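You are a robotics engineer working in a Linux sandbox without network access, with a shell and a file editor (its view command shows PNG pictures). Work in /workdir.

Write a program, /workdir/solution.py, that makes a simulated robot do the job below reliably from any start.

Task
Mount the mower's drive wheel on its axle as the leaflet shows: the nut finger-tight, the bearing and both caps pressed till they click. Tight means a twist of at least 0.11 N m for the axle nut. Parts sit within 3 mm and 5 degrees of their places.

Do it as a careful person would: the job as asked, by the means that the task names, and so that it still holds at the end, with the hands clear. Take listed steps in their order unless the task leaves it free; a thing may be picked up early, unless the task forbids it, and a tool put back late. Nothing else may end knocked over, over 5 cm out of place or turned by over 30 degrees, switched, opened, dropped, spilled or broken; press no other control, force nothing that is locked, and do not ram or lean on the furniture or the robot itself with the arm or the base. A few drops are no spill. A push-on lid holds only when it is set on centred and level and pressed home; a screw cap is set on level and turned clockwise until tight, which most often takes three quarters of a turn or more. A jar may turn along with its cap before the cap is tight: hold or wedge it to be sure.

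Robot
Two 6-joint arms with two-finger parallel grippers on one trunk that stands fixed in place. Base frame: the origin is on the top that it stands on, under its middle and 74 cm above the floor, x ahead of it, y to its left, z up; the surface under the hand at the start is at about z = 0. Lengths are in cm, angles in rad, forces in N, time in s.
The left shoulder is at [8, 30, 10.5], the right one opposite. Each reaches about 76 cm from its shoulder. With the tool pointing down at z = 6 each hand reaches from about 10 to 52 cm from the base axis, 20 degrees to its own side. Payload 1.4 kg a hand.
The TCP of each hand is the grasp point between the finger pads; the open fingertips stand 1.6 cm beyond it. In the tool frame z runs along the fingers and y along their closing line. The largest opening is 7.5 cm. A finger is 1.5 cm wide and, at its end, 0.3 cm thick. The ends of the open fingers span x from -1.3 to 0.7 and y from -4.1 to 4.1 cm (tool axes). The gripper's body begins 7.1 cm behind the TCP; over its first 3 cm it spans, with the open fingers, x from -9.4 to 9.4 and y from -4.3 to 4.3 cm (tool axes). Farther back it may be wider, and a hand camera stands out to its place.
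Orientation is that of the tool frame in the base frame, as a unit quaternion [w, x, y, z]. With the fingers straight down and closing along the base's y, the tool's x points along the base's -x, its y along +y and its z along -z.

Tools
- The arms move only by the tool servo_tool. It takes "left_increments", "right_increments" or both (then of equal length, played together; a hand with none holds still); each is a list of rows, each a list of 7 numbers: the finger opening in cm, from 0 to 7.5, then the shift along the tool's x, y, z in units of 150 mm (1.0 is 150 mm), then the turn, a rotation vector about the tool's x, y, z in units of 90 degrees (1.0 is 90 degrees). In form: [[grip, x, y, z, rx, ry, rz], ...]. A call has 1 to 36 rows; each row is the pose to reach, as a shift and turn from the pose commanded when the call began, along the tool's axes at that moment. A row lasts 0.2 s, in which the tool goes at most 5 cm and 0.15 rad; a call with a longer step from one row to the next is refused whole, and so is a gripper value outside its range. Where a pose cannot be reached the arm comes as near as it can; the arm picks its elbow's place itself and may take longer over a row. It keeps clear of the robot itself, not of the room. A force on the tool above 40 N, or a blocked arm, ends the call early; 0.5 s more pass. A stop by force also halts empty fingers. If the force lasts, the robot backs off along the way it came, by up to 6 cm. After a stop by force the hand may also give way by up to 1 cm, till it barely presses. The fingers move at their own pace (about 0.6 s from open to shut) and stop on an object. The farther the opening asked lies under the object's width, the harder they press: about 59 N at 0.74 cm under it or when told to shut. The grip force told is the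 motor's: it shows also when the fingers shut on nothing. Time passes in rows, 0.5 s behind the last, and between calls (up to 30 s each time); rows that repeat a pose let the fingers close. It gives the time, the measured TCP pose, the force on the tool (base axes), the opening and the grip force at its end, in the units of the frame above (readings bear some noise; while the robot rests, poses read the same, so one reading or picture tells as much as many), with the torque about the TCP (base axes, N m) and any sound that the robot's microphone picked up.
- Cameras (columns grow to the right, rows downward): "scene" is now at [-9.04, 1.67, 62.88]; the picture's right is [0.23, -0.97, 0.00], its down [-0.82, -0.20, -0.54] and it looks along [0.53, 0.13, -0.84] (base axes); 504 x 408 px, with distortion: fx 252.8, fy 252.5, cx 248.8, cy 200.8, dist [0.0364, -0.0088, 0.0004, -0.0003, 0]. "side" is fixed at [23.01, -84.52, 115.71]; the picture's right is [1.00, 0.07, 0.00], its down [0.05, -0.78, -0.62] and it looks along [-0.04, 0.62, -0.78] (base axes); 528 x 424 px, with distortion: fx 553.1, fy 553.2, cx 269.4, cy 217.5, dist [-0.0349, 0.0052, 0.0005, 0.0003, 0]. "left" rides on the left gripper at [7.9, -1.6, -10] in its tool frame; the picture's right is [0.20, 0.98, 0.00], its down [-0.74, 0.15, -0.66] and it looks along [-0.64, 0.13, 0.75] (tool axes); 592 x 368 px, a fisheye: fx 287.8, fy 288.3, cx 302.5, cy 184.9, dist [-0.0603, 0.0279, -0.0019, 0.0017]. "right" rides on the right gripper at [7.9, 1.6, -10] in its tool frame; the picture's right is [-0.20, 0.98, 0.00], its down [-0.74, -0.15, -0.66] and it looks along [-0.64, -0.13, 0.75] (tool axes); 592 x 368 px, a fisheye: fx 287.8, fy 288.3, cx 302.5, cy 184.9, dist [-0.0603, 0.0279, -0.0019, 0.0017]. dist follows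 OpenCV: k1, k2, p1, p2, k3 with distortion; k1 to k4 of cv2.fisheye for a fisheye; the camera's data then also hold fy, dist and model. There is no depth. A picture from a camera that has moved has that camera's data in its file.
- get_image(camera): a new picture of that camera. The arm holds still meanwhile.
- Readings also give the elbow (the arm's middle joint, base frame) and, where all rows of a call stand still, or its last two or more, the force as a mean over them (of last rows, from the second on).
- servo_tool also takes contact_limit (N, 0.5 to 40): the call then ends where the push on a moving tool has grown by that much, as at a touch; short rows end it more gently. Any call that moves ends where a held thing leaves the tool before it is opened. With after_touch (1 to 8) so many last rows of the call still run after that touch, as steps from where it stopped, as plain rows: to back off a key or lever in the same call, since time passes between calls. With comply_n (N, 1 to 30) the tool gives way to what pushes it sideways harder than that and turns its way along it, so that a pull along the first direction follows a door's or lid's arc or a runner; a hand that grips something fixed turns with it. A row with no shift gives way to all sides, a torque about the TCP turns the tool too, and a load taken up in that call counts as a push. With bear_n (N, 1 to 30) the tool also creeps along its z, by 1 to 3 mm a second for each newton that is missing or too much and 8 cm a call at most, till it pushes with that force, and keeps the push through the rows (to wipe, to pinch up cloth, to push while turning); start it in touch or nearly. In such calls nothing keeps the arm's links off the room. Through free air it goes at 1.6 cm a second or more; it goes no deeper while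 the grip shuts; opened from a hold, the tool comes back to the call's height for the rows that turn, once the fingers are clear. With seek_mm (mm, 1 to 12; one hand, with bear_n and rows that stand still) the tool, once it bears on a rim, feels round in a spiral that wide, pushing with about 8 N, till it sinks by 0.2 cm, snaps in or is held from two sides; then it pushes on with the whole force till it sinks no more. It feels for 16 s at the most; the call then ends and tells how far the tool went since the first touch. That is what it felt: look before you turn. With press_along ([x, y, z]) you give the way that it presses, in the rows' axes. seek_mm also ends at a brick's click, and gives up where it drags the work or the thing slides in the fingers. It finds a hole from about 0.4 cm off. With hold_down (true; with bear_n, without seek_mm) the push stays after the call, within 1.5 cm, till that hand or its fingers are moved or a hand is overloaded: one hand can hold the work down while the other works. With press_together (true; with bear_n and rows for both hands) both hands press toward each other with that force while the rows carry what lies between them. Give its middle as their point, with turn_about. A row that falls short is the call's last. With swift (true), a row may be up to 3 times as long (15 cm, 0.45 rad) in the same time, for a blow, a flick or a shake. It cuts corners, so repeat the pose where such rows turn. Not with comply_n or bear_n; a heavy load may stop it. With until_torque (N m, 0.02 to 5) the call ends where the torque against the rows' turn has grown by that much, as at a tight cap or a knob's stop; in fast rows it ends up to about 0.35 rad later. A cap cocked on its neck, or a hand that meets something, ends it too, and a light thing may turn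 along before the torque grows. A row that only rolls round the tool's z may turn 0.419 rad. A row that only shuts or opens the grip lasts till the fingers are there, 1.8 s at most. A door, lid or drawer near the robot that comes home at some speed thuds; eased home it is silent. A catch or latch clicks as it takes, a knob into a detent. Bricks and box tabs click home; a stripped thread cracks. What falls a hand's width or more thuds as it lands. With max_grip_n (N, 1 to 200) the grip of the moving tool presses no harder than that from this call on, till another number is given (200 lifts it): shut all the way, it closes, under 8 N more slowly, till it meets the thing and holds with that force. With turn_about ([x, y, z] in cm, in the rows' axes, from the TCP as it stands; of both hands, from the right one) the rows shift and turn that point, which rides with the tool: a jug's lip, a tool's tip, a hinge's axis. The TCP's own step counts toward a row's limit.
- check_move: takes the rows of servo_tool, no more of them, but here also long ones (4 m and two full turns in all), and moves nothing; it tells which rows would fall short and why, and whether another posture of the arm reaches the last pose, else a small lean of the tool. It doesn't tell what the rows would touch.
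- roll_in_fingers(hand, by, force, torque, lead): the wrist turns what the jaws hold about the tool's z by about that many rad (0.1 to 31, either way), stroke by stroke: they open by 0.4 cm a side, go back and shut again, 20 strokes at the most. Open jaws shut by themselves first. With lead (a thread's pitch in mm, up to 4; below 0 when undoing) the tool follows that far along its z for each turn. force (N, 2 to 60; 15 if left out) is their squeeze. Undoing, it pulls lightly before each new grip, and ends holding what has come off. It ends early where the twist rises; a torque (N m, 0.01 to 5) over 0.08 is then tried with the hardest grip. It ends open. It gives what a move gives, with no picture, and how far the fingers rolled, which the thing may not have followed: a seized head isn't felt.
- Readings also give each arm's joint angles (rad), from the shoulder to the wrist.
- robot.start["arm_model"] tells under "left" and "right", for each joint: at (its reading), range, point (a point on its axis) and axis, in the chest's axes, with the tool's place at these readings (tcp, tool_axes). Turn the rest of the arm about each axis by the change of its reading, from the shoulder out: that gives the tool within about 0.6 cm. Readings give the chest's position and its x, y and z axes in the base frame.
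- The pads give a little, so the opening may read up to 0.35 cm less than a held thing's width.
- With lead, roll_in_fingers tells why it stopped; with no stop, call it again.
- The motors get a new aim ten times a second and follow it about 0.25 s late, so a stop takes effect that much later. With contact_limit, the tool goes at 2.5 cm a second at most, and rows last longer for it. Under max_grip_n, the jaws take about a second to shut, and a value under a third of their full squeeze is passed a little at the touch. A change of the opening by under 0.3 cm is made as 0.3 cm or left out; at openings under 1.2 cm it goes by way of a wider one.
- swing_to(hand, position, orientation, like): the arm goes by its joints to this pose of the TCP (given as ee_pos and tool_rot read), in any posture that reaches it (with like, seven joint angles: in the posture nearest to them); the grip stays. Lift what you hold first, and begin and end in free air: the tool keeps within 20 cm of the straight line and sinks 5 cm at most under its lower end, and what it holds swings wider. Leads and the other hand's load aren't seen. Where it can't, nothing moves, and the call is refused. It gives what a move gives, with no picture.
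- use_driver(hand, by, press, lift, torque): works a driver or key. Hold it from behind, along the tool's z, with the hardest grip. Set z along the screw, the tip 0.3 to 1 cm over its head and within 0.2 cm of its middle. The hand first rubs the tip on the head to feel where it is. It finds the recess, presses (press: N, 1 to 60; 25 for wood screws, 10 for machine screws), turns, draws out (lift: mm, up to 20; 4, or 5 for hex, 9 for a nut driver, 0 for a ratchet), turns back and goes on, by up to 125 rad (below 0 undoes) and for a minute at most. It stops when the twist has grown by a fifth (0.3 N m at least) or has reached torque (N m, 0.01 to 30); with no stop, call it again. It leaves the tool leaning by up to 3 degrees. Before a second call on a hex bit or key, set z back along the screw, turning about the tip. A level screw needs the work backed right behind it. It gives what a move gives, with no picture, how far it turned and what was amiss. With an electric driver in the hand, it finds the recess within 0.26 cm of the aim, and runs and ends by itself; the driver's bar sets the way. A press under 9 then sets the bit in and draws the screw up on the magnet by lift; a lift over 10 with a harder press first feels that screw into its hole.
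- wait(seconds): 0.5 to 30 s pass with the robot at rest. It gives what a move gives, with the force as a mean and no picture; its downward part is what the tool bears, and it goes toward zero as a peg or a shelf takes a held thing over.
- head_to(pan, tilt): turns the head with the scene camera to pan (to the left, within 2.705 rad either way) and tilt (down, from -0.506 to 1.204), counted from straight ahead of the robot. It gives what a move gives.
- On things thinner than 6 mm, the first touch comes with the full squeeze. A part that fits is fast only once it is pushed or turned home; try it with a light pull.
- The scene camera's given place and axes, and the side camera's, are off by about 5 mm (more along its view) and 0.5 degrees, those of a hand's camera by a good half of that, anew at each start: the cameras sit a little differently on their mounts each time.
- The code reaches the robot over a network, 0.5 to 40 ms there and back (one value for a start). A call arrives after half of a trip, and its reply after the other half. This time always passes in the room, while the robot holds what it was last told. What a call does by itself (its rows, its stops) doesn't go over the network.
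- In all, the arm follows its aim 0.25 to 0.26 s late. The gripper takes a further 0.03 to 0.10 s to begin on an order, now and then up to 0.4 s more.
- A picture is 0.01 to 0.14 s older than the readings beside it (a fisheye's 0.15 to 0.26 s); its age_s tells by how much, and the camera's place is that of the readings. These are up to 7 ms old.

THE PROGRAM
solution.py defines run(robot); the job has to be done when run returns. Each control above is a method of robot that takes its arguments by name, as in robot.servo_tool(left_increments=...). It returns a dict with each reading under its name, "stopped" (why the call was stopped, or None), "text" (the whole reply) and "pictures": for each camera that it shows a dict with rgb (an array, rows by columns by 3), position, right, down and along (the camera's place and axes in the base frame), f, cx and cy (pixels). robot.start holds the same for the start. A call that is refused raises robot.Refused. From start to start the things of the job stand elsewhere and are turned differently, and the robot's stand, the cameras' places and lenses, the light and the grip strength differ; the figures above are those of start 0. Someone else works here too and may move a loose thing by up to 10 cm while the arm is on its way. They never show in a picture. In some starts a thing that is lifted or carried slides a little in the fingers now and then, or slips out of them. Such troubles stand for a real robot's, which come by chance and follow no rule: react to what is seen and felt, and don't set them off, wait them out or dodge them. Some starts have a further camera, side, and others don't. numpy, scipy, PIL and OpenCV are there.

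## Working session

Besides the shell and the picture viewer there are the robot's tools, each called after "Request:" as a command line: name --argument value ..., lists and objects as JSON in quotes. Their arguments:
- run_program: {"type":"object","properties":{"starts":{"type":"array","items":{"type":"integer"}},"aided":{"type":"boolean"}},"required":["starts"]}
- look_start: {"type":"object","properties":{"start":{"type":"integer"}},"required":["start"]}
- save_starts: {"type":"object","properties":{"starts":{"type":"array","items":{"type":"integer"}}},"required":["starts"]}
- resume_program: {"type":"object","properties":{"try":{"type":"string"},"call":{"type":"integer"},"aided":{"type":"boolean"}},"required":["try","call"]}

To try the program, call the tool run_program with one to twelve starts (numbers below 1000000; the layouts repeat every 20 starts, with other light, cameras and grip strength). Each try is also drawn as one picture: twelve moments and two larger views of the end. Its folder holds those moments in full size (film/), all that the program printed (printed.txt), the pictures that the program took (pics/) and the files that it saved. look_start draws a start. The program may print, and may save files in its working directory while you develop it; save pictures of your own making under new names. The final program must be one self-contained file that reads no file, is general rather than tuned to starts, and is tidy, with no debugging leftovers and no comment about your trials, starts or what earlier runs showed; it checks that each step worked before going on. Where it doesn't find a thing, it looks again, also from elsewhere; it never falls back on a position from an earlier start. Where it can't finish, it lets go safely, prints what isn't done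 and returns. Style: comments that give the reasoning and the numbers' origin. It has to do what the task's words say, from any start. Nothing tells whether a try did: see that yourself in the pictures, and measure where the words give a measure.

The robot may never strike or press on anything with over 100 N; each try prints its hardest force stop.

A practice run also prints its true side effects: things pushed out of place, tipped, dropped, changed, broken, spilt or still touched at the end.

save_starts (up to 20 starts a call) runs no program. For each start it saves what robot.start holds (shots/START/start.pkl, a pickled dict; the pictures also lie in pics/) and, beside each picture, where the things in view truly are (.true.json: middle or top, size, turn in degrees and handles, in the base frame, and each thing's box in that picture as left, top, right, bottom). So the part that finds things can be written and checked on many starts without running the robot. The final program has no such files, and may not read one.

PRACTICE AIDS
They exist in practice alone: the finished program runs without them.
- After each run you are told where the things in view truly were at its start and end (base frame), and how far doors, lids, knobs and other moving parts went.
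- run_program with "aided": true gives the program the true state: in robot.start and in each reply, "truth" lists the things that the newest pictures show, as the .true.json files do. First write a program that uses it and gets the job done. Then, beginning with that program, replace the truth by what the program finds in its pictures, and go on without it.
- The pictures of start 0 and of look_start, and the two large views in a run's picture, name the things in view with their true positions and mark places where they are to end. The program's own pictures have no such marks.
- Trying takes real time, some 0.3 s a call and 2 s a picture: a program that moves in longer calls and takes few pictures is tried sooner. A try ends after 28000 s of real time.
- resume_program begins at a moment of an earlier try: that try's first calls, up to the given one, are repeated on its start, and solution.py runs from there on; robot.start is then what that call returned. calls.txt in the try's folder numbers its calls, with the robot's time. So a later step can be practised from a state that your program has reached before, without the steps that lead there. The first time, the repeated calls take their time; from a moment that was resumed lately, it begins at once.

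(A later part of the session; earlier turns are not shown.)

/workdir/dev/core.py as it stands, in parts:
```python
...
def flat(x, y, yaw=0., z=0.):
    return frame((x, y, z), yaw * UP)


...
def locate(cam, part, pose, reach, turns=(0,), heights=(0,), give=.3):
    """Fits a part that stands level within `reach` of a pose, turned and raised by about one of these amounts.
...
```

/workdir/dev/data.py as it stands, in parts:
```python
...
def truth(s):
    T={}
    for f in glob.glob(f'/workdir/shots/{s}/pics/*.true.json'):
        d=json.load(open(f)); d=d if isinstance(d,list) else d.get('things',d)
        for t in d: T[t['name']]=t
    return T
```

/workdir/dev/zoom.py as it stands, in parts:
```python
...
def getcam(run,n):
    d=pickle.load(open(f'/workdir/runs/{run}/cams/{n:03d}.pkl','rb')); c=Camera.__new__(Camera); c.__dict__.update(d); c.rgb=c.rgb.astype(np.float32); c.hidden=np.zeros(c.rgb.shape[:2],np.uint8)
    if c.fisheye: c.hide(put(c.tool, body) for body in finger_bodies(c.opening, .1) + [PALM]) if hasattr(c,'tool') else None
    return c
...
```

```bash
cd /workdir && cat src/f_bench.py
```

```text
# ---------------------------------------------------------------- what is on the bench

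LOOSE = np.r_[[1.] * 3, [rad(3)] * 3]            # how far a fit may move a thing that is only roughly known
SURE = np.r_[[.15] * 3, [rad(.4)] * 3]           # ... and one that is known from the calibrated arm
CONVINCING = .72                                 # likeness in colour that the leaflet's pictures of the parts do not reach
MERIT = 9                                        # see Fit: fallen parts score 12 and more, other things mostly under 6
FITS = .6                                        # share of edges that agree: mostly over 0.7 on the part, under 0.58 on others
SEATED = .65                                     # ... on a seat: over 0.7 with the part, under 0.6 without


def outward(arm, bearing, radius, z, turn=np.eye(4)):
    """A tool pose this far out from the arm's foot, with the least lean that reaches it, or None."""
    T = flat(*arm.foot, bearing) @ frame((radius, 0, z)) @ turn @ DOWN
    poses = leaned(T, np.array(bearing), rad(np.arange(0, 60, 4)))
    reached = arm.reach(poses)[1] > .06
    return poses[reached.argmax()] if reached.any() else None


def locate(cam, part, pose, reach, turns=(0,), heights=(0,), give=.3):
    """Fits a part that stands level within `reach` of a pose, turned and raised by about one of these amounts.

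    Before its turn is known, a strong edge nearby can outshine it. So a wide search fits the best four spots."""
    shifts, fits = lattice(reach, max(.07, reach / 30), heights), []
    score = strengths(cam, pose, part.edges(cam.eye(pose)), shifts, 1.2)
    for _ in range(4 if reach > 1 else 1):
        best = shifts[score.argmax()]
        score[norm(shifts[:, :2] - best[:2], axis=1) < .7] = -1
        tries = [scan(cam, T, part.edges(cam.eye(T)), lattice(.21, .07)) for T in spun(frame(best) @ pose, np.array(turns))]
        fits.append(Fit(cam, part.edges, max(tries, key=lambda t: t[0])[1], np.r_[[give] * 3, rad([.5, .5, 4 if part.repeat else .01])]))
    return max(fits, key=lambda fit: fit.merit)


def side_hole(cam, pose):
    """The shield's pose, turned so that its hole for the drive shaft lies where the wood shows through; None if it is hidden.

    Ratios of colour tell that even in the hand's shadow: the hole scores over 0.16, the bare disc under 0.05."""
    poses = spun(pose, rad(np.arange(360))) @ flat(SHAFT_X, 0)
    warmth = np.log(cv2.GaussianBlur(cam.rgb, (0, 0), 1) + 4) @ np.float32([1.2, 0, -.8])
    inner, outer = (cam.project(put(poses, points)) for points in (np.r_[ring(.2, .2, 6), ring(.45, .2, 12)], ring(1., .2, 18)))
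    score = np.percentile(sample(warmth, inner), 30, 1) - np.percentile(sample(warmth, outer), 70, 1)
    score *= cam.sees(inner).mean(1) > .7
    return poses[score.argmax()] @ flat(-SHAFT_X, 0) if score.max() > .1 else None


class Bench:
    """The robot with what it knows of the bench: the base, the parts and the room to move."""

    def __init__(self, robot):
        self.robot, self.reply = robot, robot.start
        self.clicked = False             # whether the newest push fit is home
        self.arms = [Arm(self, side, robot.start) for side in ('left', 'right')]
        self.main = self.busy = None     # the arm that mounts; the arm that is not parked
        self.base = None
        self.last_look = None            # the main arm's angles, and the base's pose before its camera then
        self.places, self.mounted = {}, set()                # where the loose parts lie; those that are on their seats
        self.dropped = {}                                    # those that may lie any way up, and near where
        self.sightings = {part: [] for part in PARTS}        # (likeness, place) from all pictures
        self.misses = {part: [] for part in PARTS}           # places where a close look did not find it
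        self.overview, self.movables = [], []                # the head's first pictures and the parts in them
        self.clutter = np.zeros(MAP_SHAPE, np.float32)
        self.bare = np.zeros(GRID.shape[:2], bool)           # where wood has been seen

    def call(self, name, **arguments):
        try:
            reply = getattr(self.robot, name)(**arguments)
        except self.robot.Refused as refusal:
            raise Trouble(f'{name} was refused: {refusal}') from None
        if 'left_ee_pos' in reply:
            self.reply = reply
        self.note(name, arguments, reply)  # DBG
        for sound in re.findall('snap|pop', str(reply.get('heard'))):        # a push fit snaps in and pops out
            self.clicked = sound == 'snap'
        return reply

    def seat(self, part):
        """Where a part belongs. Counting from the last close look takes out the arm's error thereabouts."""
        base = self.main.camera_pose(self.last_look[0]) @ self.last_look[1] if self.last_look else self.base.pose
        return base @ part.place

    def fixtures(self):
        """Bodies of the low, fixed things: the feet of pole and arms, the base and what is mounted on it."""
        bodies = [np.r_[ring(6, 0), ring(5, 2)]] + [box((-4.7, 4.7), (-10.5, 10.5), (0, .5)) + (*arm.foot, 0) for arm in self.arms]
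        if self.base:
            bodies += [put(self.base.pose, body) for body in (
                box(BOARD_X, BOARD_Y, (0, BOARD_TOP)), np.r_[ring(.6, 0), ring(.6, AXLE_TOP)],
                ring(.6, SHAFT_TOP) + (SHAFT_X, 0, 0), ring(1.6, BOARD_TOP + 1.6) + (3.4, -11.3, 0))]    # the last: the lever's knob
        return bodies + [body for part in self.mounted for body in part.bodies(self.base.pose @ part.place)]

    def heights(self, arm, without=None, ahead=False):
        """The height map of all that this arm has to keep clear of: now, or `ahead` when that part's turn has come."""
        other, = (a for a in self.arms if a is not arm)
        bodies = other.bodies()[:3 if other is self.busy else None]                # a busy arm will be parked first
        bodies += [ring(5, 15) + (*arm.foot, 0), box((-16, 0), (-2, 2), [50])]     # the arm's own foot and the pole
        poses = {part: place.pose for part, place in self.places.items() if part is not without}
        if ahead:
            poses.update({part: self.base.pose @ part.place for part in PARTS[:PARTS.index(without.upright)]})
        bodies += [body for part, pose in poses.items() for body in part.bodies(pose)]
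        return np.maximum(self.clutter, relief(self.fixtures() + bodies))

    def park(self, arm):
        """Draws an arm in and turns it as far to its own side as the room allows."""
        heights, points = self.heights(arm), hand_points(arm.grip)
        poses = np.array([outward(arm, np.sign(arm.foot[1]) * rad(a), 20, 15) for a in range(75, -1, -15)])
        travel(arm, poses[(overlap(swollen(heights, 3.5), poses, points) + np.arange(6) / 10).argmin()], heights)
        self.busy = None

    def use(self, arm):
        """Gives one arm the bench: the other stands aside."""
        if self.busy not in (arm, None):
            self.park(self.busy)
        self.busy = arm

    # ---- finding things

    def look_around(self):
        for pan in (0, .8, -.8):
            self.call('head_to', pan=pan, tilt=.95)
            cam = Camera(self.call('get_image', camera='scene')['pictures']['scene'])
            cam.hide(body for arm in self.arms for body in arm.bodies(.7))
            self.record(None, cam)  # DBG
            yield cam

    def look_from(self, arm, goal, margin):
        """A picture from the open hand at this pose; None if it cannot get there or would not keep this margin to the things."""
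        if goal is None or overlap(swollen(self.heights(arm), margin), goal, hand_points(7.5)) > 0:
            return None
        self.use(arm)
        arm.grip, heights = 7.5, self.heights(arm)
        if accessible(arm, goal, heights, 0):
            travel(arm, goal, heights)
            return arm.look()

    def look_down(self, arm, at, z, yaw=0.):
        """A picture over a place, from this height or as much more as the room demands; None if it is out of reach."""
        goals = [outward(arm, arm.bearing(at), max(norm(at[:2] - arm.foot), 17), z + rise, flat(0, 0, yaw)) for rise in (0, 3, 6)]
        return next(filter(None, (self.look_from(arm, goal, margin) for margin in (1.5, .25) for goal in goals)), None)

    def look_everywhere(self):
        """Pictures from ever more places: from the hand as it is, from the head, then from both hands all round."""
        if self.busy:
            yield self.busy.look()
            self.park(self.busy)
        yield from self.look_around()
        for arm in self.arms:
            for bearing in np.sign(arm.foot[1]) * rad([60, 30, 0, -35, -70, -105]):
                if cam := self.look_from(arm, outward(arm, bearing, 20, 16), 2):
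                    yield cam
        if self.busy:
            self.park(self.busy)
        yield from self.look_around()

    def search(self, cam):
        """Notes whatever looks like a part in a picture, and forgets what has given way to bare wood."""
        plan = Plan(cam, self.fixtures())
        self.bare |= plan.wood
        close = plan.wood & (norm(GRID - plan.eye, axis=-1) < 30)        # from farther off a small part may blur into it
        gone = cv2.erode(np.uint8(close), np.ones((11, 11))).repeat(2, 0).repeat(2, 1)
        for part in PARTS:
            if part not in self.mounted:
                self.sightings[part] = [s for s in self.sightings[part] if not gone[cells(s[1])]]
                self.sightings[part] += [(likeness, at) for likeness, at in plan.spots(part)
                                         if min(norm(at - arm.foot) for arm in self.arms) < 64]
        return plan

    def best_guess(self, part):
        """The likeliest sighting; one that another part fits better or that was tried in vain counts less."""
        def worth(likeness, at):
            if part in self.dropped and self.clutter[cells(at)]:         # that was there before the part fell
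                likeness *= .2
            rivals = {other for other in PARTS if other is not part and other not in self.mounted
                      for l, p in self.sightings[other] if l > likeness and norm(p - at) < 1.5}
            taken = any(norm(self.places[other].at[:2] - at) < 2 for other in rivals if other in self.places)
            return likeness * (.5 if taken else .8 if rivals else 1) * .5 ** sum(norm(p - at) < 2 for p in self.misses[part])
        return max(((worth(*s), s[1]) for s in self.sightings[part]), key=lambda s: s[0], default=(0, None))

    def unmap(self, *parts):
        """Takes parts off the map of clutter, as they are known by their places."""
        self.movables += [body for part in parts for body in part.bodies(self.places[part].pose, 1.)]
        self.clutter = map_clutter(self.overview, self.fixtures() + self.movables)

    def find(self, part):
        """Settles on a place for a part. A weak sighting will do only after a look from everywhere."""
        if part in self.places:
            return
        pictures = self.look_everywhere()
        while self.best_guess(part)[0] < CONVINCING and (cam := next(pictures, None)):
            self.search(cam)
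        worth, at = self.best_guess(part)
        if worth < .05:
            raise Trouble(f'the {part.name} is nowhere to be seen')
        self.log('believe', part.name, np.round(at, 1), round(worth, 2))  # DBG
        self.places[part] = Place(*at)
        if worth > CONVINCING:           # else it may be something taller, and stays on the map until it is seen close up
            self.unmap(part)

    def make_out_near(self, cams, part, at):
        """The fits of a dropped part near a place, or None. What another part or the axle explains does not count."""
        others = [place.at[:2] for place in self.places.values()] + [self.base.at[:2]] * (part in (GEAR, BEARING))
        supports = relief(self.fixtures() + [body for other, place in self.places.items() for body in other.bodies(place.pose)])
        ways = [make_out(cams, part, spot, supports) for spot in (likely_spots(cams, part, at, supports) if part in TUMBLING else [at])]
        for w in ways: self.log('  candidate', np.round(w[0].pose[:3, 3], 1), round(merit(w), 1), np.round([f.share for f in w], 2))  # DBG
        return max((fits for fits in ways if merit(fits) > MERIT and all(norm(fits[0].pose[:2, 3] - p) > 1.5 for p in others)),
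                   key=merit, default=None)

    def take_stock(self):
        guesses = {part: self.best_guess(part) for part in PARTS if part not in self.places}
        found = {part: Place(*at) for part, (worth, at) in guesses.items() if worth > CONVINCING}
        self.log('believe', {p.name: (np.round(g[1], 1).tolist(), round(float(g[0]), 2)) for p, g in guesses.items() if p in found})  # DBG
        self.places.update(found)
        self.unmap(*found)

    def survey(self):
        """Maps the bench with the arms in two postures, finds the base, and calibrates both arms on it."""
        self.overview, views = [self.search(cam) for cam in self.look_around()], []
        self.take_stock()
        for arm in self.arms:            # each arm hides its own corner from the head, so it looks there before it parks
            side = np.sign(arm.foot[1])
            self.use(arm)
            travel(arm, outward(arm, side * rad(-15), 20, 16, flat(0, 0, side * rad(70))), self.heights(arm))
            views.append((arm, arm.look()))
            self.search(views[-1][1])
            self.take_stock()
            self.park(arm)
        self.overview += [self.search(cam) for cam in self.look_around()]
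        for cam in chain([self.overview[i].cam for i in (3, 4, 5, 0, 1, 2)], self.look_everywhere()):
            fit = Plan(cam).board()
            if fit and fit.share > .7 and fit.seen > .7:
                break
        else:
            raise Trouble('the base with the axle is nowhere to be seen')
        self.show(cam, 'board', fit)  # DBG
        # From here on all places are counted as this picture has them.
        self.base = Place(*fit.pose[:2, 3], yaw_of(fit.pose), spread=(.05, .05, rad(1), .01))
        self.take_stock()
        other, self.main = sorted(self.arms, key=lambda arm: -norm(arm.foot - self.base.at[:2]))
        views += self.measure_arm(other, Place(*self.base.at, spread=self.base.spread))
        views += self.measure_arm(self.main, self.base)
        # With the base masked out and the arms calibrated, all pictures are gone through once more.
        self.sightings, self.places, self.movables = {part: [] for part in PARTS}, {}, []
        self.overview = [self.search(plan.cam) for plan in self.overview]
        for arm, cam in views:
            self.search(arm.placed(cam))
        self.take_stock()

    # ---- close looks

    def measure_arm(self, arm, base):
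        """Looks at the base from several sides to learn how the arm differs from its readings; gives the pictures."""
        cams, axle = [], base.pose[:3, 3]
        distance = norm(axle[:2] - arm.foot)
        for back, aside, z, yaw, lean, tip in ((0, 0, 15, 0, 0, 0), (5, 0, 20, 0, 25, 0), (0, 5, 14, -20, 0, 12),
                                               (0, 0, 13.5, -70, 0, 0), (10, 0, 12, 0, 0, 0), (0, 0, 13.5, 70, 0, 0)):
            turn = frame((0, aside, 0), rad([-tip, -lean, 0])) @ flat(0, 0, rad(yaw) * (1 if distance < 42 else .5))
            cam = self.look_from(arm, outward(arm, arm.bearing(axle), max(min(distance, 38) - back, 17), z, turn), 1.5)
            if cam is None:
                continue
            cams.append(cam)
            wide = not arm.views
            # An error of place shifts the base along the bench, one of angle (up to 9 degrees at first) across the view.
            view = axle - cam.pose[:3, 3]
            across = lattice(.16 if wide else .05, .007) @ np.linalg.svd(view[None])[2][::-1] * norm(view)
            shifts = np.r_[lattice(5. if wide else 1.6, .2), across]
            tries = [scan(cam, base.pose @ flat(0, 0, yaw), base_edges(cam.eye(base.pose)), shifts, 2)
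                     for yaw in rad([-9, -6, -3, 0, 3, 6, 9] if wide else [-1.5, 1.5])]
            fit = Fit(cam, base_edges, max(tries, key=lambda t: t[0])[1], LOOSE, (8, 6, 4, 3, 2, 1.5))
            self.show(cam, 'base', fit)  # DBG
            if fit.share > .68 and fit.seen > .4:
                arm.learn(cam, fit, base)
                self.see_fingers(arm, cam)
                arm.calibrate()
        if arm is self.main and not arm.views:
            raise Trouble('the hand camera does not make out the base')
        return [(arm, cam) for cam in cams]

    def see_fingers(self, arm, cam):
        """The fingers' outline tells how the camera really sits on its mount."""
        cam.hidden[:] = 0
        model = finger_edges(cam.opening)
        start = scan(cam, cam.tool, model, lattice(.7, .05, (-.5, -.25, 0, .25, .5)))[1]
        fit = Fit(cam, lambda eye: model, start, np.r_[[.3] * 3, [rad(.1)] * 3])
        self.show(cam, 'fingers', fit)  # DBG
        if fit.share > .65:
            arm.learn(cam, fit, None)

    def sight(self, arm, cam, part):
        """Measures a loose part under the hand anew; tells whether it was there and its turn was made out."""
        heights = np.arange(-.8, 1.3, .4) if part.radius > 5 else [0]          # a wide part shows an error of height, too
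        fit = locate(cam, part, self.places[part].pose, 2.3 + part.radius / 4, np.arange(0, part.repeat + .01, rad(5)), heights)
        self.show(cam, part.name, fit)  # DBG
        if fit.share < FITS or fit.seen < .4:
            self.search(cam)
            return False
        if part is SHIELD:
            pose = side_hole(cam, fit.pose)
            if pose is None:
                return False
            fit = locate(cam, part, pose, .07)
            self.show(cam, 'turned', fit)  # DBG
        place = self.places[part] = Place(*fit.pose[:2, 3], yaw_of(fit.pose))
        if self.clutter[cells(place.at)]:
            self.unmap(part)
        arm.learn(cam, fit, place)
        arm.calibrate()
        return True

    def refine(self, arm, cam, part):
        """Corrects a part's place by one more picture. A fallen part's model is rough, so it may miss in one."""
        fit = locate(cam, part, self.places[part].pose, .5 if part is part.upright else .9)
        self.show(cam, part.name, fit)  # DBG
        if fit.share > FITS and fit.seen > .4:
            arm.learn(cam, fit, self.places[part])
            arm.calibrate()
        elif part is part.upright:
            self.search(cam)
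            self.give_up(part, 'is no longer under the hand')

    def give_up(self, part, why):
        """Drops the belief in a part's place, so that the next attempt looks for it afresh."""
        self.misses[part.upright].append(self.places.pop(part).at[:2])
        raise Trouble(f'the {part.name} {why}')

    def see_load(self, arm, cam, sideways=.05):
        """Where the part really sits in the fingers: it may have slid, most likely downward."""
        part, pose = arm.load, cam.tool @ arm.hold
        if not arm.holds:
            raise Trouble(f"the {part.name} is not gripped: the opening is {arm.read('opening')} cm")
        spread = np.r_[sideways, sideways, .15, rad([1, 1, 3 if part.repeat else .01])]
        slid = scan(cam, pose, part.edges(cam.eye(pose)), np.outer(np.arange(-.8, .2, .04), UP))[1]
        fit = max((Fit(cam, part.edges, start, spread) for start in (pose, slid)), key=lambda fit: fit.share)
        if part is SHIELD:               # it may have turned as well; a side hole that shows is worth over 10 in merit
            starts = spun(fit.pose, rad([-15, -10, -5, 5, 10, 15]))
            turned = max((Fit(cam, part.edges, start, spread) for start in starts), key=lambda fit: fit.merit)
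            fit = turned if turned.merit > fit.merit + 7 else fit
        self.log('  load moved', np.round(twist(inv(pose) @ fit.pose) * [1, 1, 1, 57.3, 57.3, 57.3], 2), 'opening', cam.opening)  # DBG
        self.show(cam, 'held ' + part.name, fit)  # DBG
        if fit.share > .4:
            arm.hold = inv(cam.tool) @ fit.pose

    def see_assembly(self, cam, doubtful=None):
        """Learns from a picture how the base (or the wheel that covers it) really stands before the main hand."""
        arm = self.main
        if arm.load:
            cam.hide(arm.load.bodies(cam.tool @ arm.hold, .1))
        place, edges, above = np.eye(4), base_edges, PARTS
        if WHEEL in self.mounted and WHEEL is not doubtful:
            place, edges, above = WHEEL.place, WHEEL.edges, [BEARING, NUT, HUB_CAP]
            cam.hide([put(self.base.pose, np.r_[ring(.7, AXLE_TOP - 2), ring(.7, AXLE_TOP)])])
        cam.hide(body for part in above if part in self.mounted for body in part.bodies(self.seat(part), .15))
        fit = Fit(cam, edges, self.base.pose @ place, SURE, (6, 4, 3, 2, 1.5))
        self.log('  seat moved', np.round(twist(inv(self.base.pose @ place) @ fit.pose) * [1, 1, 1, 57.3, 57.3, 57.3], 2), fit.agree.sum())  # DBG
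        self.show(cam, 'seat', fit)  # DBG
        if fit.share > .5 and fit.agree.sum() > 25:
            self.last_look = cam.angles, inv(cam.pose) @ fit.pose @ inv(place)
```

```bash
cd /workdir && cat dev/lg.sh; cat dev/drv_full.py; cat dev/zoom.py; ls runs | tail -14; grep -n -B14 -A6 "TROUBLE" runs/050_start1049/log.txt | cut -c1-230 | head -80
```

```text
#!/bin/bash
# lg.sh run from to [n]
grep -v -e "calibrate" -e "  fit .* held" -e " seat:" -e "stopped: None {}" /workdir/runs/$1/log.txt | cut -c1-${W:-190} | awk "/$2/,/${3:-zzzz}/" | head -${4:-70}
import sys
sys.path.insert(0,'/workdir/dev')
from dbg import *
ST['limit']=4500
import sys; sys.path.insert(0,'/workdir/dev')
from dbg import *
def getcam(run,n):
    d=pickle.load(open(f'/workdir/runs/{run}/cams/{n:03d}.pkl','rb')); c=Camera.__new__(Camera); c.__dict__.update(d); c.rgb=c.rgb.astype(np.float32); c.hidden=np.zeros(c.rgb.shape[:2],np.uint8)
    if c.fisheye: c.hide(put(c.tool, body) for body in finger_bodies(c.opening, .1) + [PALM]) if hasattr(c,'tool') else None
    return c
def tile(cam,uv,h,text,fit=None,size=240):
    sc=size/(2*h); M=np.array([[sc,0,size/2-sc*uv[0]],[0,sc,size/2-sc*uv[1]]])
    im=cv2.warpAffine(np.clip(cam.rgb[...,::-1]*1.4,0,255).astype(np.uint8),M,(size,size),flags=cv2.INTER_CUBIC)
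    if fit:
        for u,ok in zip(cam.project(fit.points),fit.agree): cv2.circle(im,tuple(np.round(M@[*u,1]).astype(int).tolist()),1,(0,255,0) if ok else (255,0,255),-1)
    im=np.ascontiguousarray(im[::-1,::-1]); cv2.putText(im,text,(3,12),0,.4,(0,255,255)); return im
def sheet(ims,c,out='/tmp/m.png'):
    while len(ims)%c: ims.append(ims[0]*0)
    cv2.imwrite(out,np.vstack([np.hstack(ims[i:i+c]) for i in range(0,len(ims),c)]))
def views(run):
    job=load(None,sorted(__import__('glob').glob(f'/workdir/runs/{run}/state_*.pkl'))[0])
    for l in open(f'/workdir/runs/{run}/log.txt'):
        if 'VIEW' in l:
            w=l.split('VIEW')[1].split(); part=part_named(' '.join(w[1:-1])); cam=getcam(run,int(w[-1]))
            arm=[a for a in job.arms if a.side==cam.side][0]; arm.error=cam.error; arm.placed(cam)
            yield part,cam,cam.truth[part.name]
048_start1052
049_start1039
050_start1044
050_start1045
050_start1046
050_start1047
050_start1048
050_start1049
050_start1050
050_start1051
050_start1053
050_start1054
050_start1059
050_start1072
215-[211 262s]   travel left 0 [[34.7, 10.1, 13.5]]
216-[213 265s]   seat moved [-0.04  0.1  -0.02 -0.04  0.18  0.15] 135
217-[213 265s]   fit 61 pic 46 seat: share 0.96 seen 0.49 [ 34.78  10.24  -0.02   0.03   0.18 -44.57]
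218-[213 265s]   fit 62 pic 46 seated pinion cap: share 0.95 seen 1.00 [ 38.39   6.69   3.89   0.05   0.22 -44.57]
219-[213 265s]   seated [ 0.05 -0.   -0.07  0.    0.04 -0.  ]
220-[213 265s] == saved before_drive_wheel at call 213 real 414
221-[214 265s] choose drive wheel 19 left False lean 24
222-[215 265s]   travel left 0 [[34.7, 10.1, 13.5], [61.1, 22.4, 9.1], [61.1, 22.4, 9.1]]
223-[217 270s]   fit 63 pic 47 drive wheel: share 0.99 seen 0.93 [62.38 23.1   0.5   0.32 -0.35 -0.  ]
224-[217 270s] calibrate left [0.5 2.3 0.4 2.5 0.6 2.6 2.1 1.2 0.9 1.8 1.2 1.6] dq [-0.73  0.51  0.98  2.21 -0.57  1.67  0.63  0.92] foot [ 2.41 -0.1  -0.02] [ 0.3  -1.31] mount [-0.02 -0.01  0.53] last [62.333 23.037 -0.006  0.31
225-[218 270s] choose drive wheel 20 left False lean 32
226-[219 270s]   travel left 0 [[61.5, 23.0, 8.1]]
227-[223 277s]   settled 1 [-0.08  0.03  0.01  0.02  0.04 -0.12] lag [ -2.2 -21.4  15.7 -16.1   7.8   0.9]
228-[224 277s]   fit 64 pic 48 drive wheel: share 0.31 seen 0.95 [62.18 23.52  0.3  -0.05 -0.19 -0.32]
229:[224 277s] TROUBLE drive wheel the drive wheel is no longer under the hand
230-[229 282s]   travel left 0 [[61.3, 23.0, 11.1], [25.3, 35.2, 15.0], [25.3, 35.2, 15.0]]
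231-[231 288s]    call head_to {'pan': 0, 'tilt': 0.95} stopped: None {}
232-[233 290s]    call head_to {'pan': 0.8, 'tilt': 0.95} stopped: None {}
233-[235 293s]    call head_to {'pan': -0.8, 'tilt': 0.95} stopped: None {}
234-[238 293s]   travel left 0 [[23.3, 40.0, 16.0]]
235-[242 296s]   travel left 0 [[26.0, 30.0, 16.0]]
```

```bash
cd /workdir && grep -n -B10 -A14 "TROUBLE" runs/050_start1059/log.txt | cut -c1-260 | head -90
```

```text
62-[74 94s]   fit 24 pic 20 base: share 0.94 seen 0.88 [22.8  16.8  -0.02 -0.17 -0.08  0.26]
63-[74 94s]   fit 25 pic 20 fingers: share 0.85 seen 1.00 [ 22.55  16.87  13.54 -47.95 173.34  -0.19]
64-[74 94s] calibrate left [1.9 0.2 1.1 0.4 1.3 0.4 2.1 0.4 2.4 0.3 2.3 0.4] dq [-0.47  0.24  0.24 -1.57 -0.87 -0.52  0.43  0.68] foot [0.81 0.75 0.  ] [ 0.33 -0.9 ] mount [-0.49 -0.05  0.34] last [22.732 16.743  0.    -0.   ]
65-[74 94s] believe {'dust shield': ([30.9, -11.2], 1.0), 'pinion gear': ([17.6, 1.1], 0.76), 'pinion cap': ([35.1, 4.9], 0.98), 'drive wheel': ([27.8, 46.4], 0.89), 'wheel bearing': ([18.7, 1.0], 0.97), 'axle nut': ([8.8, -4.9], 0.95), 'hub cap': ([36.2, -29.
66-[74 94s] == saved surveyed at call 74 real 224
67-[75 94s] choose wheel bearing 157 left False lean 40
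68-[76 94s]   travel left 0 [[22.7, 16.7, 13.5], [19.4, 1.7, 12.0], [19.4, 1.7, 5.8]]
69-[79 115s]   fit 26 pic 21 wheel bearing: share 0.37 seen 1.00 [17.28  1.9   0.05  0.12 -0.29 -0.  ]
70-[81 115s]   travel left 0 [[19.4, 1.7, 12.0], [18.7, 1.0, 15.0], [18.7, 1.0, 15.0]]
71-[83 120s]   fit 27 pic 22 wheel bearing: share 0.47 seen 1.00 [18.16  1.39 -0.23  0.01  0.01  0.  ]
72:[83 120s] TROUBLE wheel bearing the wheel bearing is not to be made out where it was seen
73-[88 124s]   travel left 0 [[18.7, 1.2, 15.6], [11.2, 49.3, 15.0], [11.2, 49.3, 15.0]]
74-[91 133s]    call head_to {'pan': 0, 'tilt': 0.95} stopped: None {}
75-[93 136s]    call head_to {'pan': 0.8, 'tilt': 0.95} stopped: None {}
76-[95 139s]    call head_to {'pan': -0.8, 'tilt': 0.95} stopped: None {}
77-[98 139s]   travel left 0 [[16.0, 47.3, 16.0]]
78-[102 142s]   travel left 0 [[23.3, 40.0, 16.0]]
79-[106 146s]   travel left 0 [[26.0, 30.0, 16.0]]
80-[110 150s]   travel left 0 [[22.4, 18.5, 16.0]]
81-[114 154s]   travel left 0 [[12.8, 11.2, 16.0]]
82-[117 159s]   travel left 0 [[12.8, 11.2, 16.0], [10.4, 46.4, 15.5], [11.2, 49.3, 15.0]]
83-[121 166s]   travel right 0 [[16.0, -47.3, 16.0]]
84-[125 169s]   travel right 0 [[23.3, -40.0, 16.0]]
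85-[129 173s]   travel right 0 [[26.0, -30.0, 16.0]]
86-[133 177s]   travel right 0 [[22.4, -18.5, 16.0]]
--
102-[160 222s]   fit 30 pic 41 dust shield: share 0.78 seen 0.89 [ 32.65 -10.06  -0.08  -0.13  -0.02  30.66]
103-[160 222s] calibrate left [1.5 0.3 1.8 0.4 2.3 0.5 2.4 0.3 2.1 0.4 3.1 2.1] dq [-0.46  0.36  0.49 -1.71 -0.85 -0.55  0.61  0.81] foot [0.87 0.69 0.06] [ 0.23 -1.07] mount [-0.49 -0.04  0.34] last [ 32.593 -10.053   0.528  -0.117]
104-[165 228s]   settled 4 [-0.01 -0.   -0.    0.15 -0.01  0.11] lag [ 0.4 11.3 -8.7  0.5  2.4  2.9]
105-[166 229s]    call servo_tool {'max_grip_n': 200} stopped: None {}
106-[167 229s]   load moved [ 0.05 -0.09 -0.09 -0.09  0.14  1.  ] opening 2.46
107-[167 229s]   fit 31 pic 42 held dust shield: share 0.71 seen 0.85 [ 32.7  -10.01  -0.14  -0.07   0.12  31.14]
108-[169 231s]   load moved [-0.01 -0.01  0.    0.11 -0.1   0.37] opening 2.46
109-[169 231s]   fit 32 pic 43 held dust shield: share 0.67 seen 0.85 [32.53 -9.83  2.09  1.01  0.36 31.49]
110-[170 231s]   travel left 0 [[22.9, 17.2, 12.8]]
111-[171 234s]    call servo_tool {} stopped: stopped in row 6 (left hand): the held thing left the tool; the commanded pose is now the measured one {}
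112:[171 234s] TROUBLE dust shield the left arm was stopped: stopped in row 6 (left hand): the held thing left the tool; the commanded pose is now the measured one
113-[176 238s]   travel left 0 [[22.7, 16.7, 13.5]]
114-[178 241s]   seat moved [ 0.06  0.1  -0.04 -0.02  0.05  0.15] 131
115-[178 241s]   fit 33 pic 44 seat: share 0.97 seen 0.47 [22.79 16.84 -0.04 -0.02  0.05  0.12]
116-[178 241s]   fit 34 pic 44 seated dust shield: share 0.22 seen 0.93 [23.09 16.35  2.21  0.16  0.2  -2.39]
117-[178 241s]   seated [ 0.29 -0.49 -0.03  0.18  0.16 -2.51]
118-[179 241s]   travel left 0 [[22.7, 16.7, 13.5], [11.2, 49.3, 15.0], [11.2, 49.3, 15.0]]
119-[182 247s]   travel right 0 [[11.2, -49.3, 15.0], [24.2, -10.0, 15.5], [31.9, -1.5, 15.0]]
120-[187 256s]   travel right 0 [[31.9, -1.5, 15.0], [31.9, -1.5, 15.0], [31.9, -1.5, 15.0]]
121-[192 262s]   travel right 0 [[31.9, -1.5, 15.0], [31.9, -1.5, 15.0], [31.9, -1.5, 15.0]]
122-[194 266s]   candidate [33.1 -4.7  0. ] 56.7 [0.81 0.92 0.98]
123-[194 266s]   fit 35 pic 45 lying dust shield 44: share 0.81 seen 0.80 [  33.08   -4.71    0.04    0.61    0.32 -165.09]
124-[194 266s]   fit 36 pic 46 lying dust shield 68: share 0.92 seen 1.00 [  32.98   -4.49   -0.09    0.79   -0.32 -159.51]
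125-[194 266s]   fit 37 pic 47 lying dust shield 57: share 0.98 seen 0.72 [  32.86   -4.42   -0.05    1.19    0.31 -159.56]
126-[195 266s]   travel right 0 [[28.9, -4.8, 15.5], [11.2, -49.3, 15.0], [11.2, -49.3, 15.0]]
--
181-[251 355s]   lower 5.82 at [-0.   -0.09  5.59  0.08 -0.22  0.16] F [-1.3, -1.3, -2.9]
182-[252 356s]   lower 5.57 at [ 0.03 -0.1   5.63 -0.08 -0.2   0.16] F [-3.6, 0.1, -2.0]
183-[253 357s]   lower 5.32 at [ 0.07 -0.12  5.62 -0.24 -0.19  0.06] F [0.6, -2.0, 1.7]
184-[254 359s]   lower 4.92 at [ 0.08 -0.11  5.13 -0.4  -0.19 -0.17] F [-0.6, -2.2, 0.7]
185-[255 360s]   lower 3.92 at [ 0.1  -0.15  4.92 -0.67 -0.39 -0.09] F [0.1, -2.4, 10.0]
186-[256 362s]   lower 5.82 at [-0.16  0.14  5.6  -0.09  0.34 -0.2 ] F [-2.5, 1.7, -2.6]
187-[257 363s]   lower 5.57 at [-0.12  0.12  5.53  0.19  0.55 -0.22] F [-1.4, 1.1, -2.3]
188-[258 364s]   lower 5.32 at [-0.02  0.1   5.51  0.31  0.24  0.22] F [0.1, -0.9, -0.5]
189-[259 366s]   lower 4.92 at [ 0.07  0.07  5.08  0.11 -0.06  0.24] F [1.1, -1.3, 1.4]
190-[260 367s]   lower 3.92 at [ 0.06  0.02  4.95 -0.25 -0.34  0.16] F [1.6, -1.4, 9.1]
191:[260 367s] TROUBLE dust shield the dust shield does not slide on
192-[264 370s]   travel left 0 [[22.9, 17.1, 12.0], [27.0, 30.2, 15.5], [39.0, 30.4, 4.6]]
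193-[266 375s]   load moved [ 0.02  0.02 -0.01 -0.54  0.17 -0.58] opening 2.46
194-[266 375s]   fit 47 pic 54 held dust shield: share 0.59 seen 0.82 [38.78 30.03  2.64 -0.48  0.54 19.6 ]
195-[267 377s]   lower 1.30 at [ 0.11 -0.21  1.63 -0.57 -0.4  -0.01] F [-0.2, 1.5, 0.8]
196-[268 378s]   lower 0.60 at [-0.13 -0.05  0.63 -0.18  0.33 -0.05] F [-1.3, 0.4, 0.0]
197-[269 380s]   lower -0.30 at [ 0.09 -0.06  0.01 -0.46 -0.34 -0.01] F [0.3, 0.8, 2.5]
198-[270 381s]    call servo_tool {'max_grip_n': 200} stopped: None {}
199-[272 383s] choose dust shield 15 left True lean 0
200-[273 383s]   travel left 0 [[33.0, 30.3, 5.7], [33.0, 30.0, 8.0], [39.1, 30.0, 6.2]]
201-[276 392s]   fit 48 pic 55 dust shield: share 0.97 seen 0.88 [39.12 29.89  0.02  0.91  0.13 19.49]
202-[276 392s]   fit 49 pic 55 turned: share 0.97 seen 0.88 [39.12 29.89  0.02  1.05  0.13 19.48]
203-[276 392s] calibrate left [0.5 2.4 0.5 2.7 0.4 2.6 0.5 2.7 2.1 2.7 1.4 3.7] dq [-0.47  0.62  0.58 -1.78 -0.99 -0.58  0.63  0.81] foot [0.96 0.7  0.07] [ 0.1  -1.37] mount [-0.49 -0.03  0.34] last [39.143 29.889  0.34   0.027]
204-[277 392s] choose dust shield 15 left True lean 0
205-[278 392s]   travel left 0 [[39.1, 29.9, 4.9]]
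--
322-[386 516s]   seat moved [-0.06 -0.02 -0.01  0.05  0.11 -0.1 ] 119
323-[386 516s]   fit 77 pic 75 seat: share 0.96 seen 0.43 [22.67 16.73 -0.01  0.05  0.11 -0.13]
324-[386 516s]   fit 78 pic 75 seated pinion cap: share 1.00 seen 1.00 [27.71 16.71  3.92  0.08  0.13 -0.13]
325-[386 516s]   seated [ 0.03  0.   -0.06  0.02  0.01  0.  ]
326-[386 516s] == saved before_drive_wheel at call 386 real 708
327-[387 516s] choose drive wheel 6 left True lean 8
328-[388 516s]   travel left 0 [[22.7, 16.7, 13.5], [27.6, 46.3, 9.0], [27.6, 46.3, 9.0]]
329-[390 520s]   fit 79 pic 76 drive wheel: share 0.38 seen 0.82 [32.26 51.28  0.93  0.74 -0.16 -0.  ]
330-[392 520s]   travel left 0 [[27.8, 46.4, 15.0]]
331-[394 524s]   fit 80 pic 77 drive wheel: share 0.38 seen 0.87 [32.44 51.42  1.17  0.15 -0.14  0.  ]
332:[394 524s] TROUBLE drive wheel the drive wheel is not to be made out where it was seen
333-[397 528s] believe drive wheel [33.5 52.6] 0.95
```

```bash
cd /workdir && cat > /tmp/t1.py <<'E'
import sys; sys.path.insert(0,'/workdir/dev')
from zoom import *
run='050_start1049'
cam=getcam(run,48)
print(cam.truth.get('drive wheel') if hasattr(cam,'truth') and cam.truth else None)
pose=flat(62.333,23.037,-.006,.31)
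for reach,hs in ((.5,[0]),(.9,[0]),(1.3,[0]),(1.3,np.arange(-.4,.5,.4)),(2.3,[0]),(4,np.arange(-.8,1.3,.4))):
    import time; t=time.time()
    f=locate(cam,WHEEL,pose,reach,heights=hs)
    print(reach,len(hs),round(f.share,2),round(f.seen,2),f.pose[:3,3].round(2),round(time.time()-t,2))
im=np.clip(cam.rgb[...,::-1]*1.2,0,255).astype(np.uint8); cv2.imwrite('/tmp/m.png',im)
E
python3 /tmp/t1.py; sed -n 236,275p runs/050_start1049/log.txt | cut -c1-200 | grep -v "head_to"; grep -i "wheel" runs/050_start1049/printed.txt | head
```

```text
None
0.5 1 0.32 1.0 [62.25 23.04  0.31] 0.02
0.9 1 0.3 1.0 [61.63 22.21  0.37] 0.03
1.3 1 0.38 1.0 [63.5  22.96  0.32] 0.08
1.3 3 0.4 1.0 [62.17 22.38  0.79] 0.18
2.3 1 0.36 1.0 [63.81 22.37  0.35] 0.13
4 6 0.81 0.97 [60.69 22.12  0.98] 0.85
[246 299s]   travel left 0 [[22.4, 18.5, 16.0]]
[250 302s]   travel left 0 [[12.8, 11.2, 16.0]]
[253 306s]   travel left 0 [[12.8, 11.2, 16.0], [25.3, 35.2, 15.0], [25.3, 35.2, 15.0]]
[256 311s]   travel right 0 [[26.0, -30.0, 16.0]]
[260 312s]   travel right 0 [[22.4, -18.5, 16.0]]
[264 316s]   travel right 0 [[12.8, -11.2, 16.0]]
[267 319s]   travel right 0 [[12.8, -11.2, 16.0], [26.0, -30.0, 15.0], [26.0, -30.0, 15.0]]
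[274 330s] believe drive wheel [61.7 22.2] 0.48
[275 330s] choose drive wheel 20 left False lean 32
[276 330s]   travel left 0 [[25.3, 35.2, 15.0], [61.0, 22.6, 9.1], [61.0, 22.6, 9.1]]
[278 336s]   fit 65 pic 63 drive wheel: share 0.92 seen 0.94 [61.6  22.1   0.01  0.13  0.09 -0.  ]
[278 336s] calibrate left [2.4 0.4 2.6 0.6 2.6 2.1 1.2 0.9 1.8 1.2 1.5 0.8] dq [-0.72  0.59  0.94  2.23 -0.58  1.69  0.6   0.89] foot [ 2.41 -0.09 -0.03] [ 0.29 -1.35] mount [-0.02 -0.01  0.53] last [
[279 336s] choose drive wheel 20 left False lean 32
[280 336s]   travel left 0 [[60.9, 22.5, 7.8]]
[283 342s]   settled 1 [-0.01 -0.06  0.01  0.14 -0.19  0.26] lag [ 3.1 -1.2  4.5 -5.4 -1.5 -2. ]
[284 342s]   fit 66 pic 64 drive wheel: share 0.81 seen 0.95 [61.6  22.12  0.08  0.13  0.13  0.01]
[284 342s] calibrate left [0.4 2.6 0.7 2.7 2.1 1.2 0.9 1.8 1.2 1.6 0.9 1.3] dq [-0.72  0.66  0.88  2.25 -0.6   1.7   0.57  0.87] foot [ 2.4  -0.08 -0.04] [ 0.27 -1.38] mount [-0.02 -0.01  0.53] last [
[285 343s]   settled 0 [-0.   -0.06  0.03 -0.07 -0.07  0.3 ] lag [ 3.1 -1.2  4.5 -5.4 -1.5 -2. ]
[286 345s]    call servo_tool {'max_grip_n': 200} stopped: None {}
[287 345s]   load moved [-0.08  0.12 -0.01  0.17  0.09 -0.  ] opening 4.08
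[287 345s]   fit 67 pic 65 held drive wheel: share 0.70 seen 0.88 [61.6  22.15  0.06  0.13  0.1  -0.16]
[289 347s]   load moved [ 0.11 -0.03  0.01 -0.51 -1.71 -0.  ] opening 4.08
[289 347s]   fit 68 pic 66 held drive wheel: share 0.76 seen 0.87 [60.2  22.42  1.16  0.16  2.12 -0.14]
[291 347s]   travel left 0 [[60.9, 22.6, 8.4], [32.3, 35.9, 7.9], [32.3, 35.9, 7.9]]
[293 352s]   load moved [ 0.06 -0.02 -0.   -0.34 -0.84 -0.  ] opening 4.08
[293 352s]   fit 69 pic 67 held drive wheel: share 0.79 seen 0.87 [31.52 35.6   1.33  0.33  3.25 39.77]
[294 354s]   lower 1.30 at [-1.34  0.6   0.59  1.28  2.76 -0.03] F [0.4, 0.1, -2.0]
[295 355s]   lower 0.60 at [-0.71  0.26  0.18  0.75  1.57 -0.09] F [-1.1, 0.7, -2.4]
[296 357s]   lower -0.30 at [-0.6   0.28  0.1   0.57  1.38  0.03] F [-2.0, -0.8, 6.5]
[297 358s]    call servo_tool {'max_grip_n': 200} stopped: None {}
[299 360s] choose drive wheel 6 left True lean 8
[300 360s]   travel left 0 [[33.2, 36.1, 9.1], [32.1, 35.8, 9.0], [32.1, 35.8, 9.0]]
[302 363s]   fit 70 pic 68 drive wheel: share 0.97 seen 0.89 [32.49 35.73  0.06  0.14 -0.17 40.04]
[302 363s] calibrate left [2.7 0.6 2.7 2.1 1.2 0.9 1.8 1.2 1.5 0.9 1.2 0.9] dq [-0.73  0.77  0.85  2.25 -0.58  1.66  0.54  0.86] foot [ 2.4  -0.09 -0.04] [ 0.21 -1.43] mount [-0.02 -0.01  0.53] last [
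[303 363s] choose drive wheel 6 left True lean 8
[304 363s]   travel left 0 [[32.3, 35.7, 7.8]]
[307 368s]   settled 1 [ 0.03  0.    0.04 -0.28  0.35  0.18] lag [ 1.2  5.7  5.4 -6.3  2.6 -1.1]
Trouble: the drive wheel is no longer under the hand
The drive wheel is mounted.
```

```bash
cd /workdir && grep -n "TROUBLE" runs/050_start1059/log.txt | cut -c1-240; grep -n -B8 -A10 "swing_to was refused" runs/050_start1059/log.txt | cut -c1-330 | head -50; cat dev/ed.py; sed -n 1,60p src/a_geometry.py
```

```text
72:[83 120s] TROUBLE wheel bearing the wheel bearing is not to be made out where it was seen
112:[171 234s] TROUBLE dust shield the left arm was stopped: stopped in row 6 (left hand): the held thing left the tool; the commanded pose is now the measured one
191:[260 367s] TROUBLE dust shield the dust shield does not slide on
332:[394 524s] TROUBLE drive wheel the drive wheel is not to be made out where it was seen
390:[455 595s] TROUBLE wheel bearing swing_to was refused: it found no way there; nothing moved
382-[449 592s]    check right hand would fall short: row 10, 11, 12, 13, 14, 15, 16, 17, 18 (row 10: the arm would meet the robot's body; short by 0.2 cm and 0.087 rad; anoth
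383-[450 592s]    check right hand would fall short: row 10, 11, 12, 13, 14, 15, 16, 17, 18 (row 10: the arm would meet the robot's body; short by 0.2 cm and 0.087 rad; anoth
384-[451 592s]    check right hand would fall short: row 10, 11, 12, 13, 14, 15, 16, 17, 18 (row 10: the arm would meet the robot's body; short by 0.2 cm and 0.087 rad; anoth
385-[452 592s]    check right hand would fall short: row 10, 11, 12, 13, 14, 15, 16, 17, 18 (row 10: the arm would meet the robot's body; short by 0.2 cm and 0.087 rad; anoth
386-[453 592s]    check right hand would fall short: row 10, 11, 12, 13, 14, 15, 16, 17, 18 (row 10: the arm would meet the robot's body; short by 0.2 cm and 0.087 rad; anoth
387-[454 592s]    check right hand would fall short: row 4, 5, 6 (row 4: the arm would meet the robot's body; short by 0.2 cm and 0.087 rad; another posture of the arm reache
388-[454 592s]   travel right 0 [[2.7, -10.0, 5.8], [1.9, -9.6, 4.5], [1.9, -9.6, 4.5]]
389-[455 595s]    SHORT right row 6 (row 6: the arm would meet the robot's body; short by 0.1 cm and 0.07 rad)
390:[455 595s] TROUBLE wheel bearing swing_to was refused: it found no way there; nothing moved
391-[459 600s]    check right hand would fall short: row 10, 11, 12 (row 10: the arm would meet the robot's body; short by 0.3 cm and 0.0 rad; no clear posture reaches the la
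392-[460 600s]    check right hand would fall short: row 23, 24 (row 23: the arm would meet the robot's body; short by 1.1 cm and 0.0 rad; no clear posture reaches the last p
393-[461 600s]    check right hand would fall short: row 23, 24 (row 23: the arm would meet the robot's body; short by 1.1 cm and 0.0 rad; no clear posture reaches the last p
394-[462 600s] choose wheel bearing 37 right False lean 32
395-[463 600s]   travel right 0 [[2.3, -9.5, 5.8]]
396-[465 605s]   fit 92 pic 86 wheel bearing: share 0.91 seen 1.00 [ 1.92 -8.92 -0.04  0.05  0.08 -0.36]
397-[465 605s] calibrate right [1.4 0.4 1.1 0.6 4.2 0.4 1.6 0.4 1.9 0.4 1.2 0.4] dq [-0.37  0.18  0.56 -0.92 -0.99 -0.7   0.26  0.73] foot [ 1.14  0.55 -0.04] [-0.1  -0.87] mount [-0.01 -0.08  0.05] last [ 1.918 -8.93  -0.007 -0.025]
398-[466 605s]    check right hand would fall short: row 10, 11, 12 (row 10: the arm would meet the robot's body; short by 0.3 cm and 0.0 rad; no clear posture reaches the la
399-[467 605s]    check right hand would fall short: row 10, 11, 12 (row 10: the arm would meet the robot's body; short by 0.3 cm and 0.0 rad; no clear posture reaches the la
400-[468 605s]    check right hand would fall short: row 23, 24 (row 23: the arm would meet the robot's body; short by 1.1 cm and 0.0 rad; no clear posture reaches the last p
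def sub(p,pairs):
    p='/workdir/src/'+p; s=open(p).read()
    for a,b in pairs:
        assert s.count(a)==1,(p,a,s.count(a))
        s=s.replace(a,b)
    open(p,'w').write(s)
def between(p,a,b,new):
    p='/workdir/src/'+p; s=open(p).read(); assert s.count(a)==1,(a,s.count(a)); i=s.index(a); j=s.index(b,i+1) if b else len(s)
    open(p,'w').write(s[:i]+new+s[j:])
"""Mounts the mower's drive wheel as the leaflet shows.

The order is: dust shield, pinion gear, pinion cap, wheel, bearing, axle nut, hub cap.

The head camera finds the base and the parts by their colour and maps what else stands on the
bench. The arms' readings are millimetres and degrees off, so each arm is first calibrated on the
base with its own camera, and every grip and every seat is then measured close up by fitting an
edge model of the part to the picture. The arm nearer to the axle mounts; the other one hands over
what lies out of its reach by way of the bench. A step counts as done only when the part is seen on
its seat and, where it should, has clicked or come tight; otherwise it is taken up again.
"""
import re
from functools import partial
from itertools import chain, islice

import cv2
import numpy as np
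from scipy.ndimage import distance_transform_edt
from scipy.optimize import least_squares
from scipy.spatial.transform import Rotation

# ---------------------------------------------------------------- poses (4 x 4 matrices, cm)

UP = np.array([0., 0., 1.])
inv = np.linalg.inv
norm = np.linalg.norm
rad = np.radians


class Trouble(Exception):
    """A step did not work; the text says what was seen."""


def frame(shift=(0, 0, 0), turn=(0, 0, 0)):
    """Pose from a shift and a rotation vector; both may be stacked."""
    shift, turn = np.broadcast_arrays(np.asarray(shift, float), np.asarray(turn, float))
    T = np.zeros(shift.shape[:-1] + (4, 4))
    T[..., :3, :3] = Rotation.from_rotvec(turn.reshape(-1, 3).copy()).as_matrix().reshape(shift.shape + (3,))
    T[..., :3, 3] = shift
    T[..., 3, 3] = 1
    return T


def twist(T):
    """Shift and rotation vector of a pose: the inverse of frame()."""
    turn = Rotation.from_matrix(T[..., :3, :3].reshape(-1, 3, 3)).as_rotvec()
    return np.concatenate([T[..., :3, 3], turn.reshape(T.shape[:-2] + (3,))], -1)


def nudge(x):
    return frame(x[..., :3], x[..., 3:])


def put(T, points):
    """Points carried by a pose (or by each of a stack of poses)."""
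    return points @ T[..., :3, :3].swapaxes(-1, -2) + T[..., None, :3, 3]


def flat(x, y, yaw=0., z=0.):
    return frame((x, y, z), yaw * UP)
```

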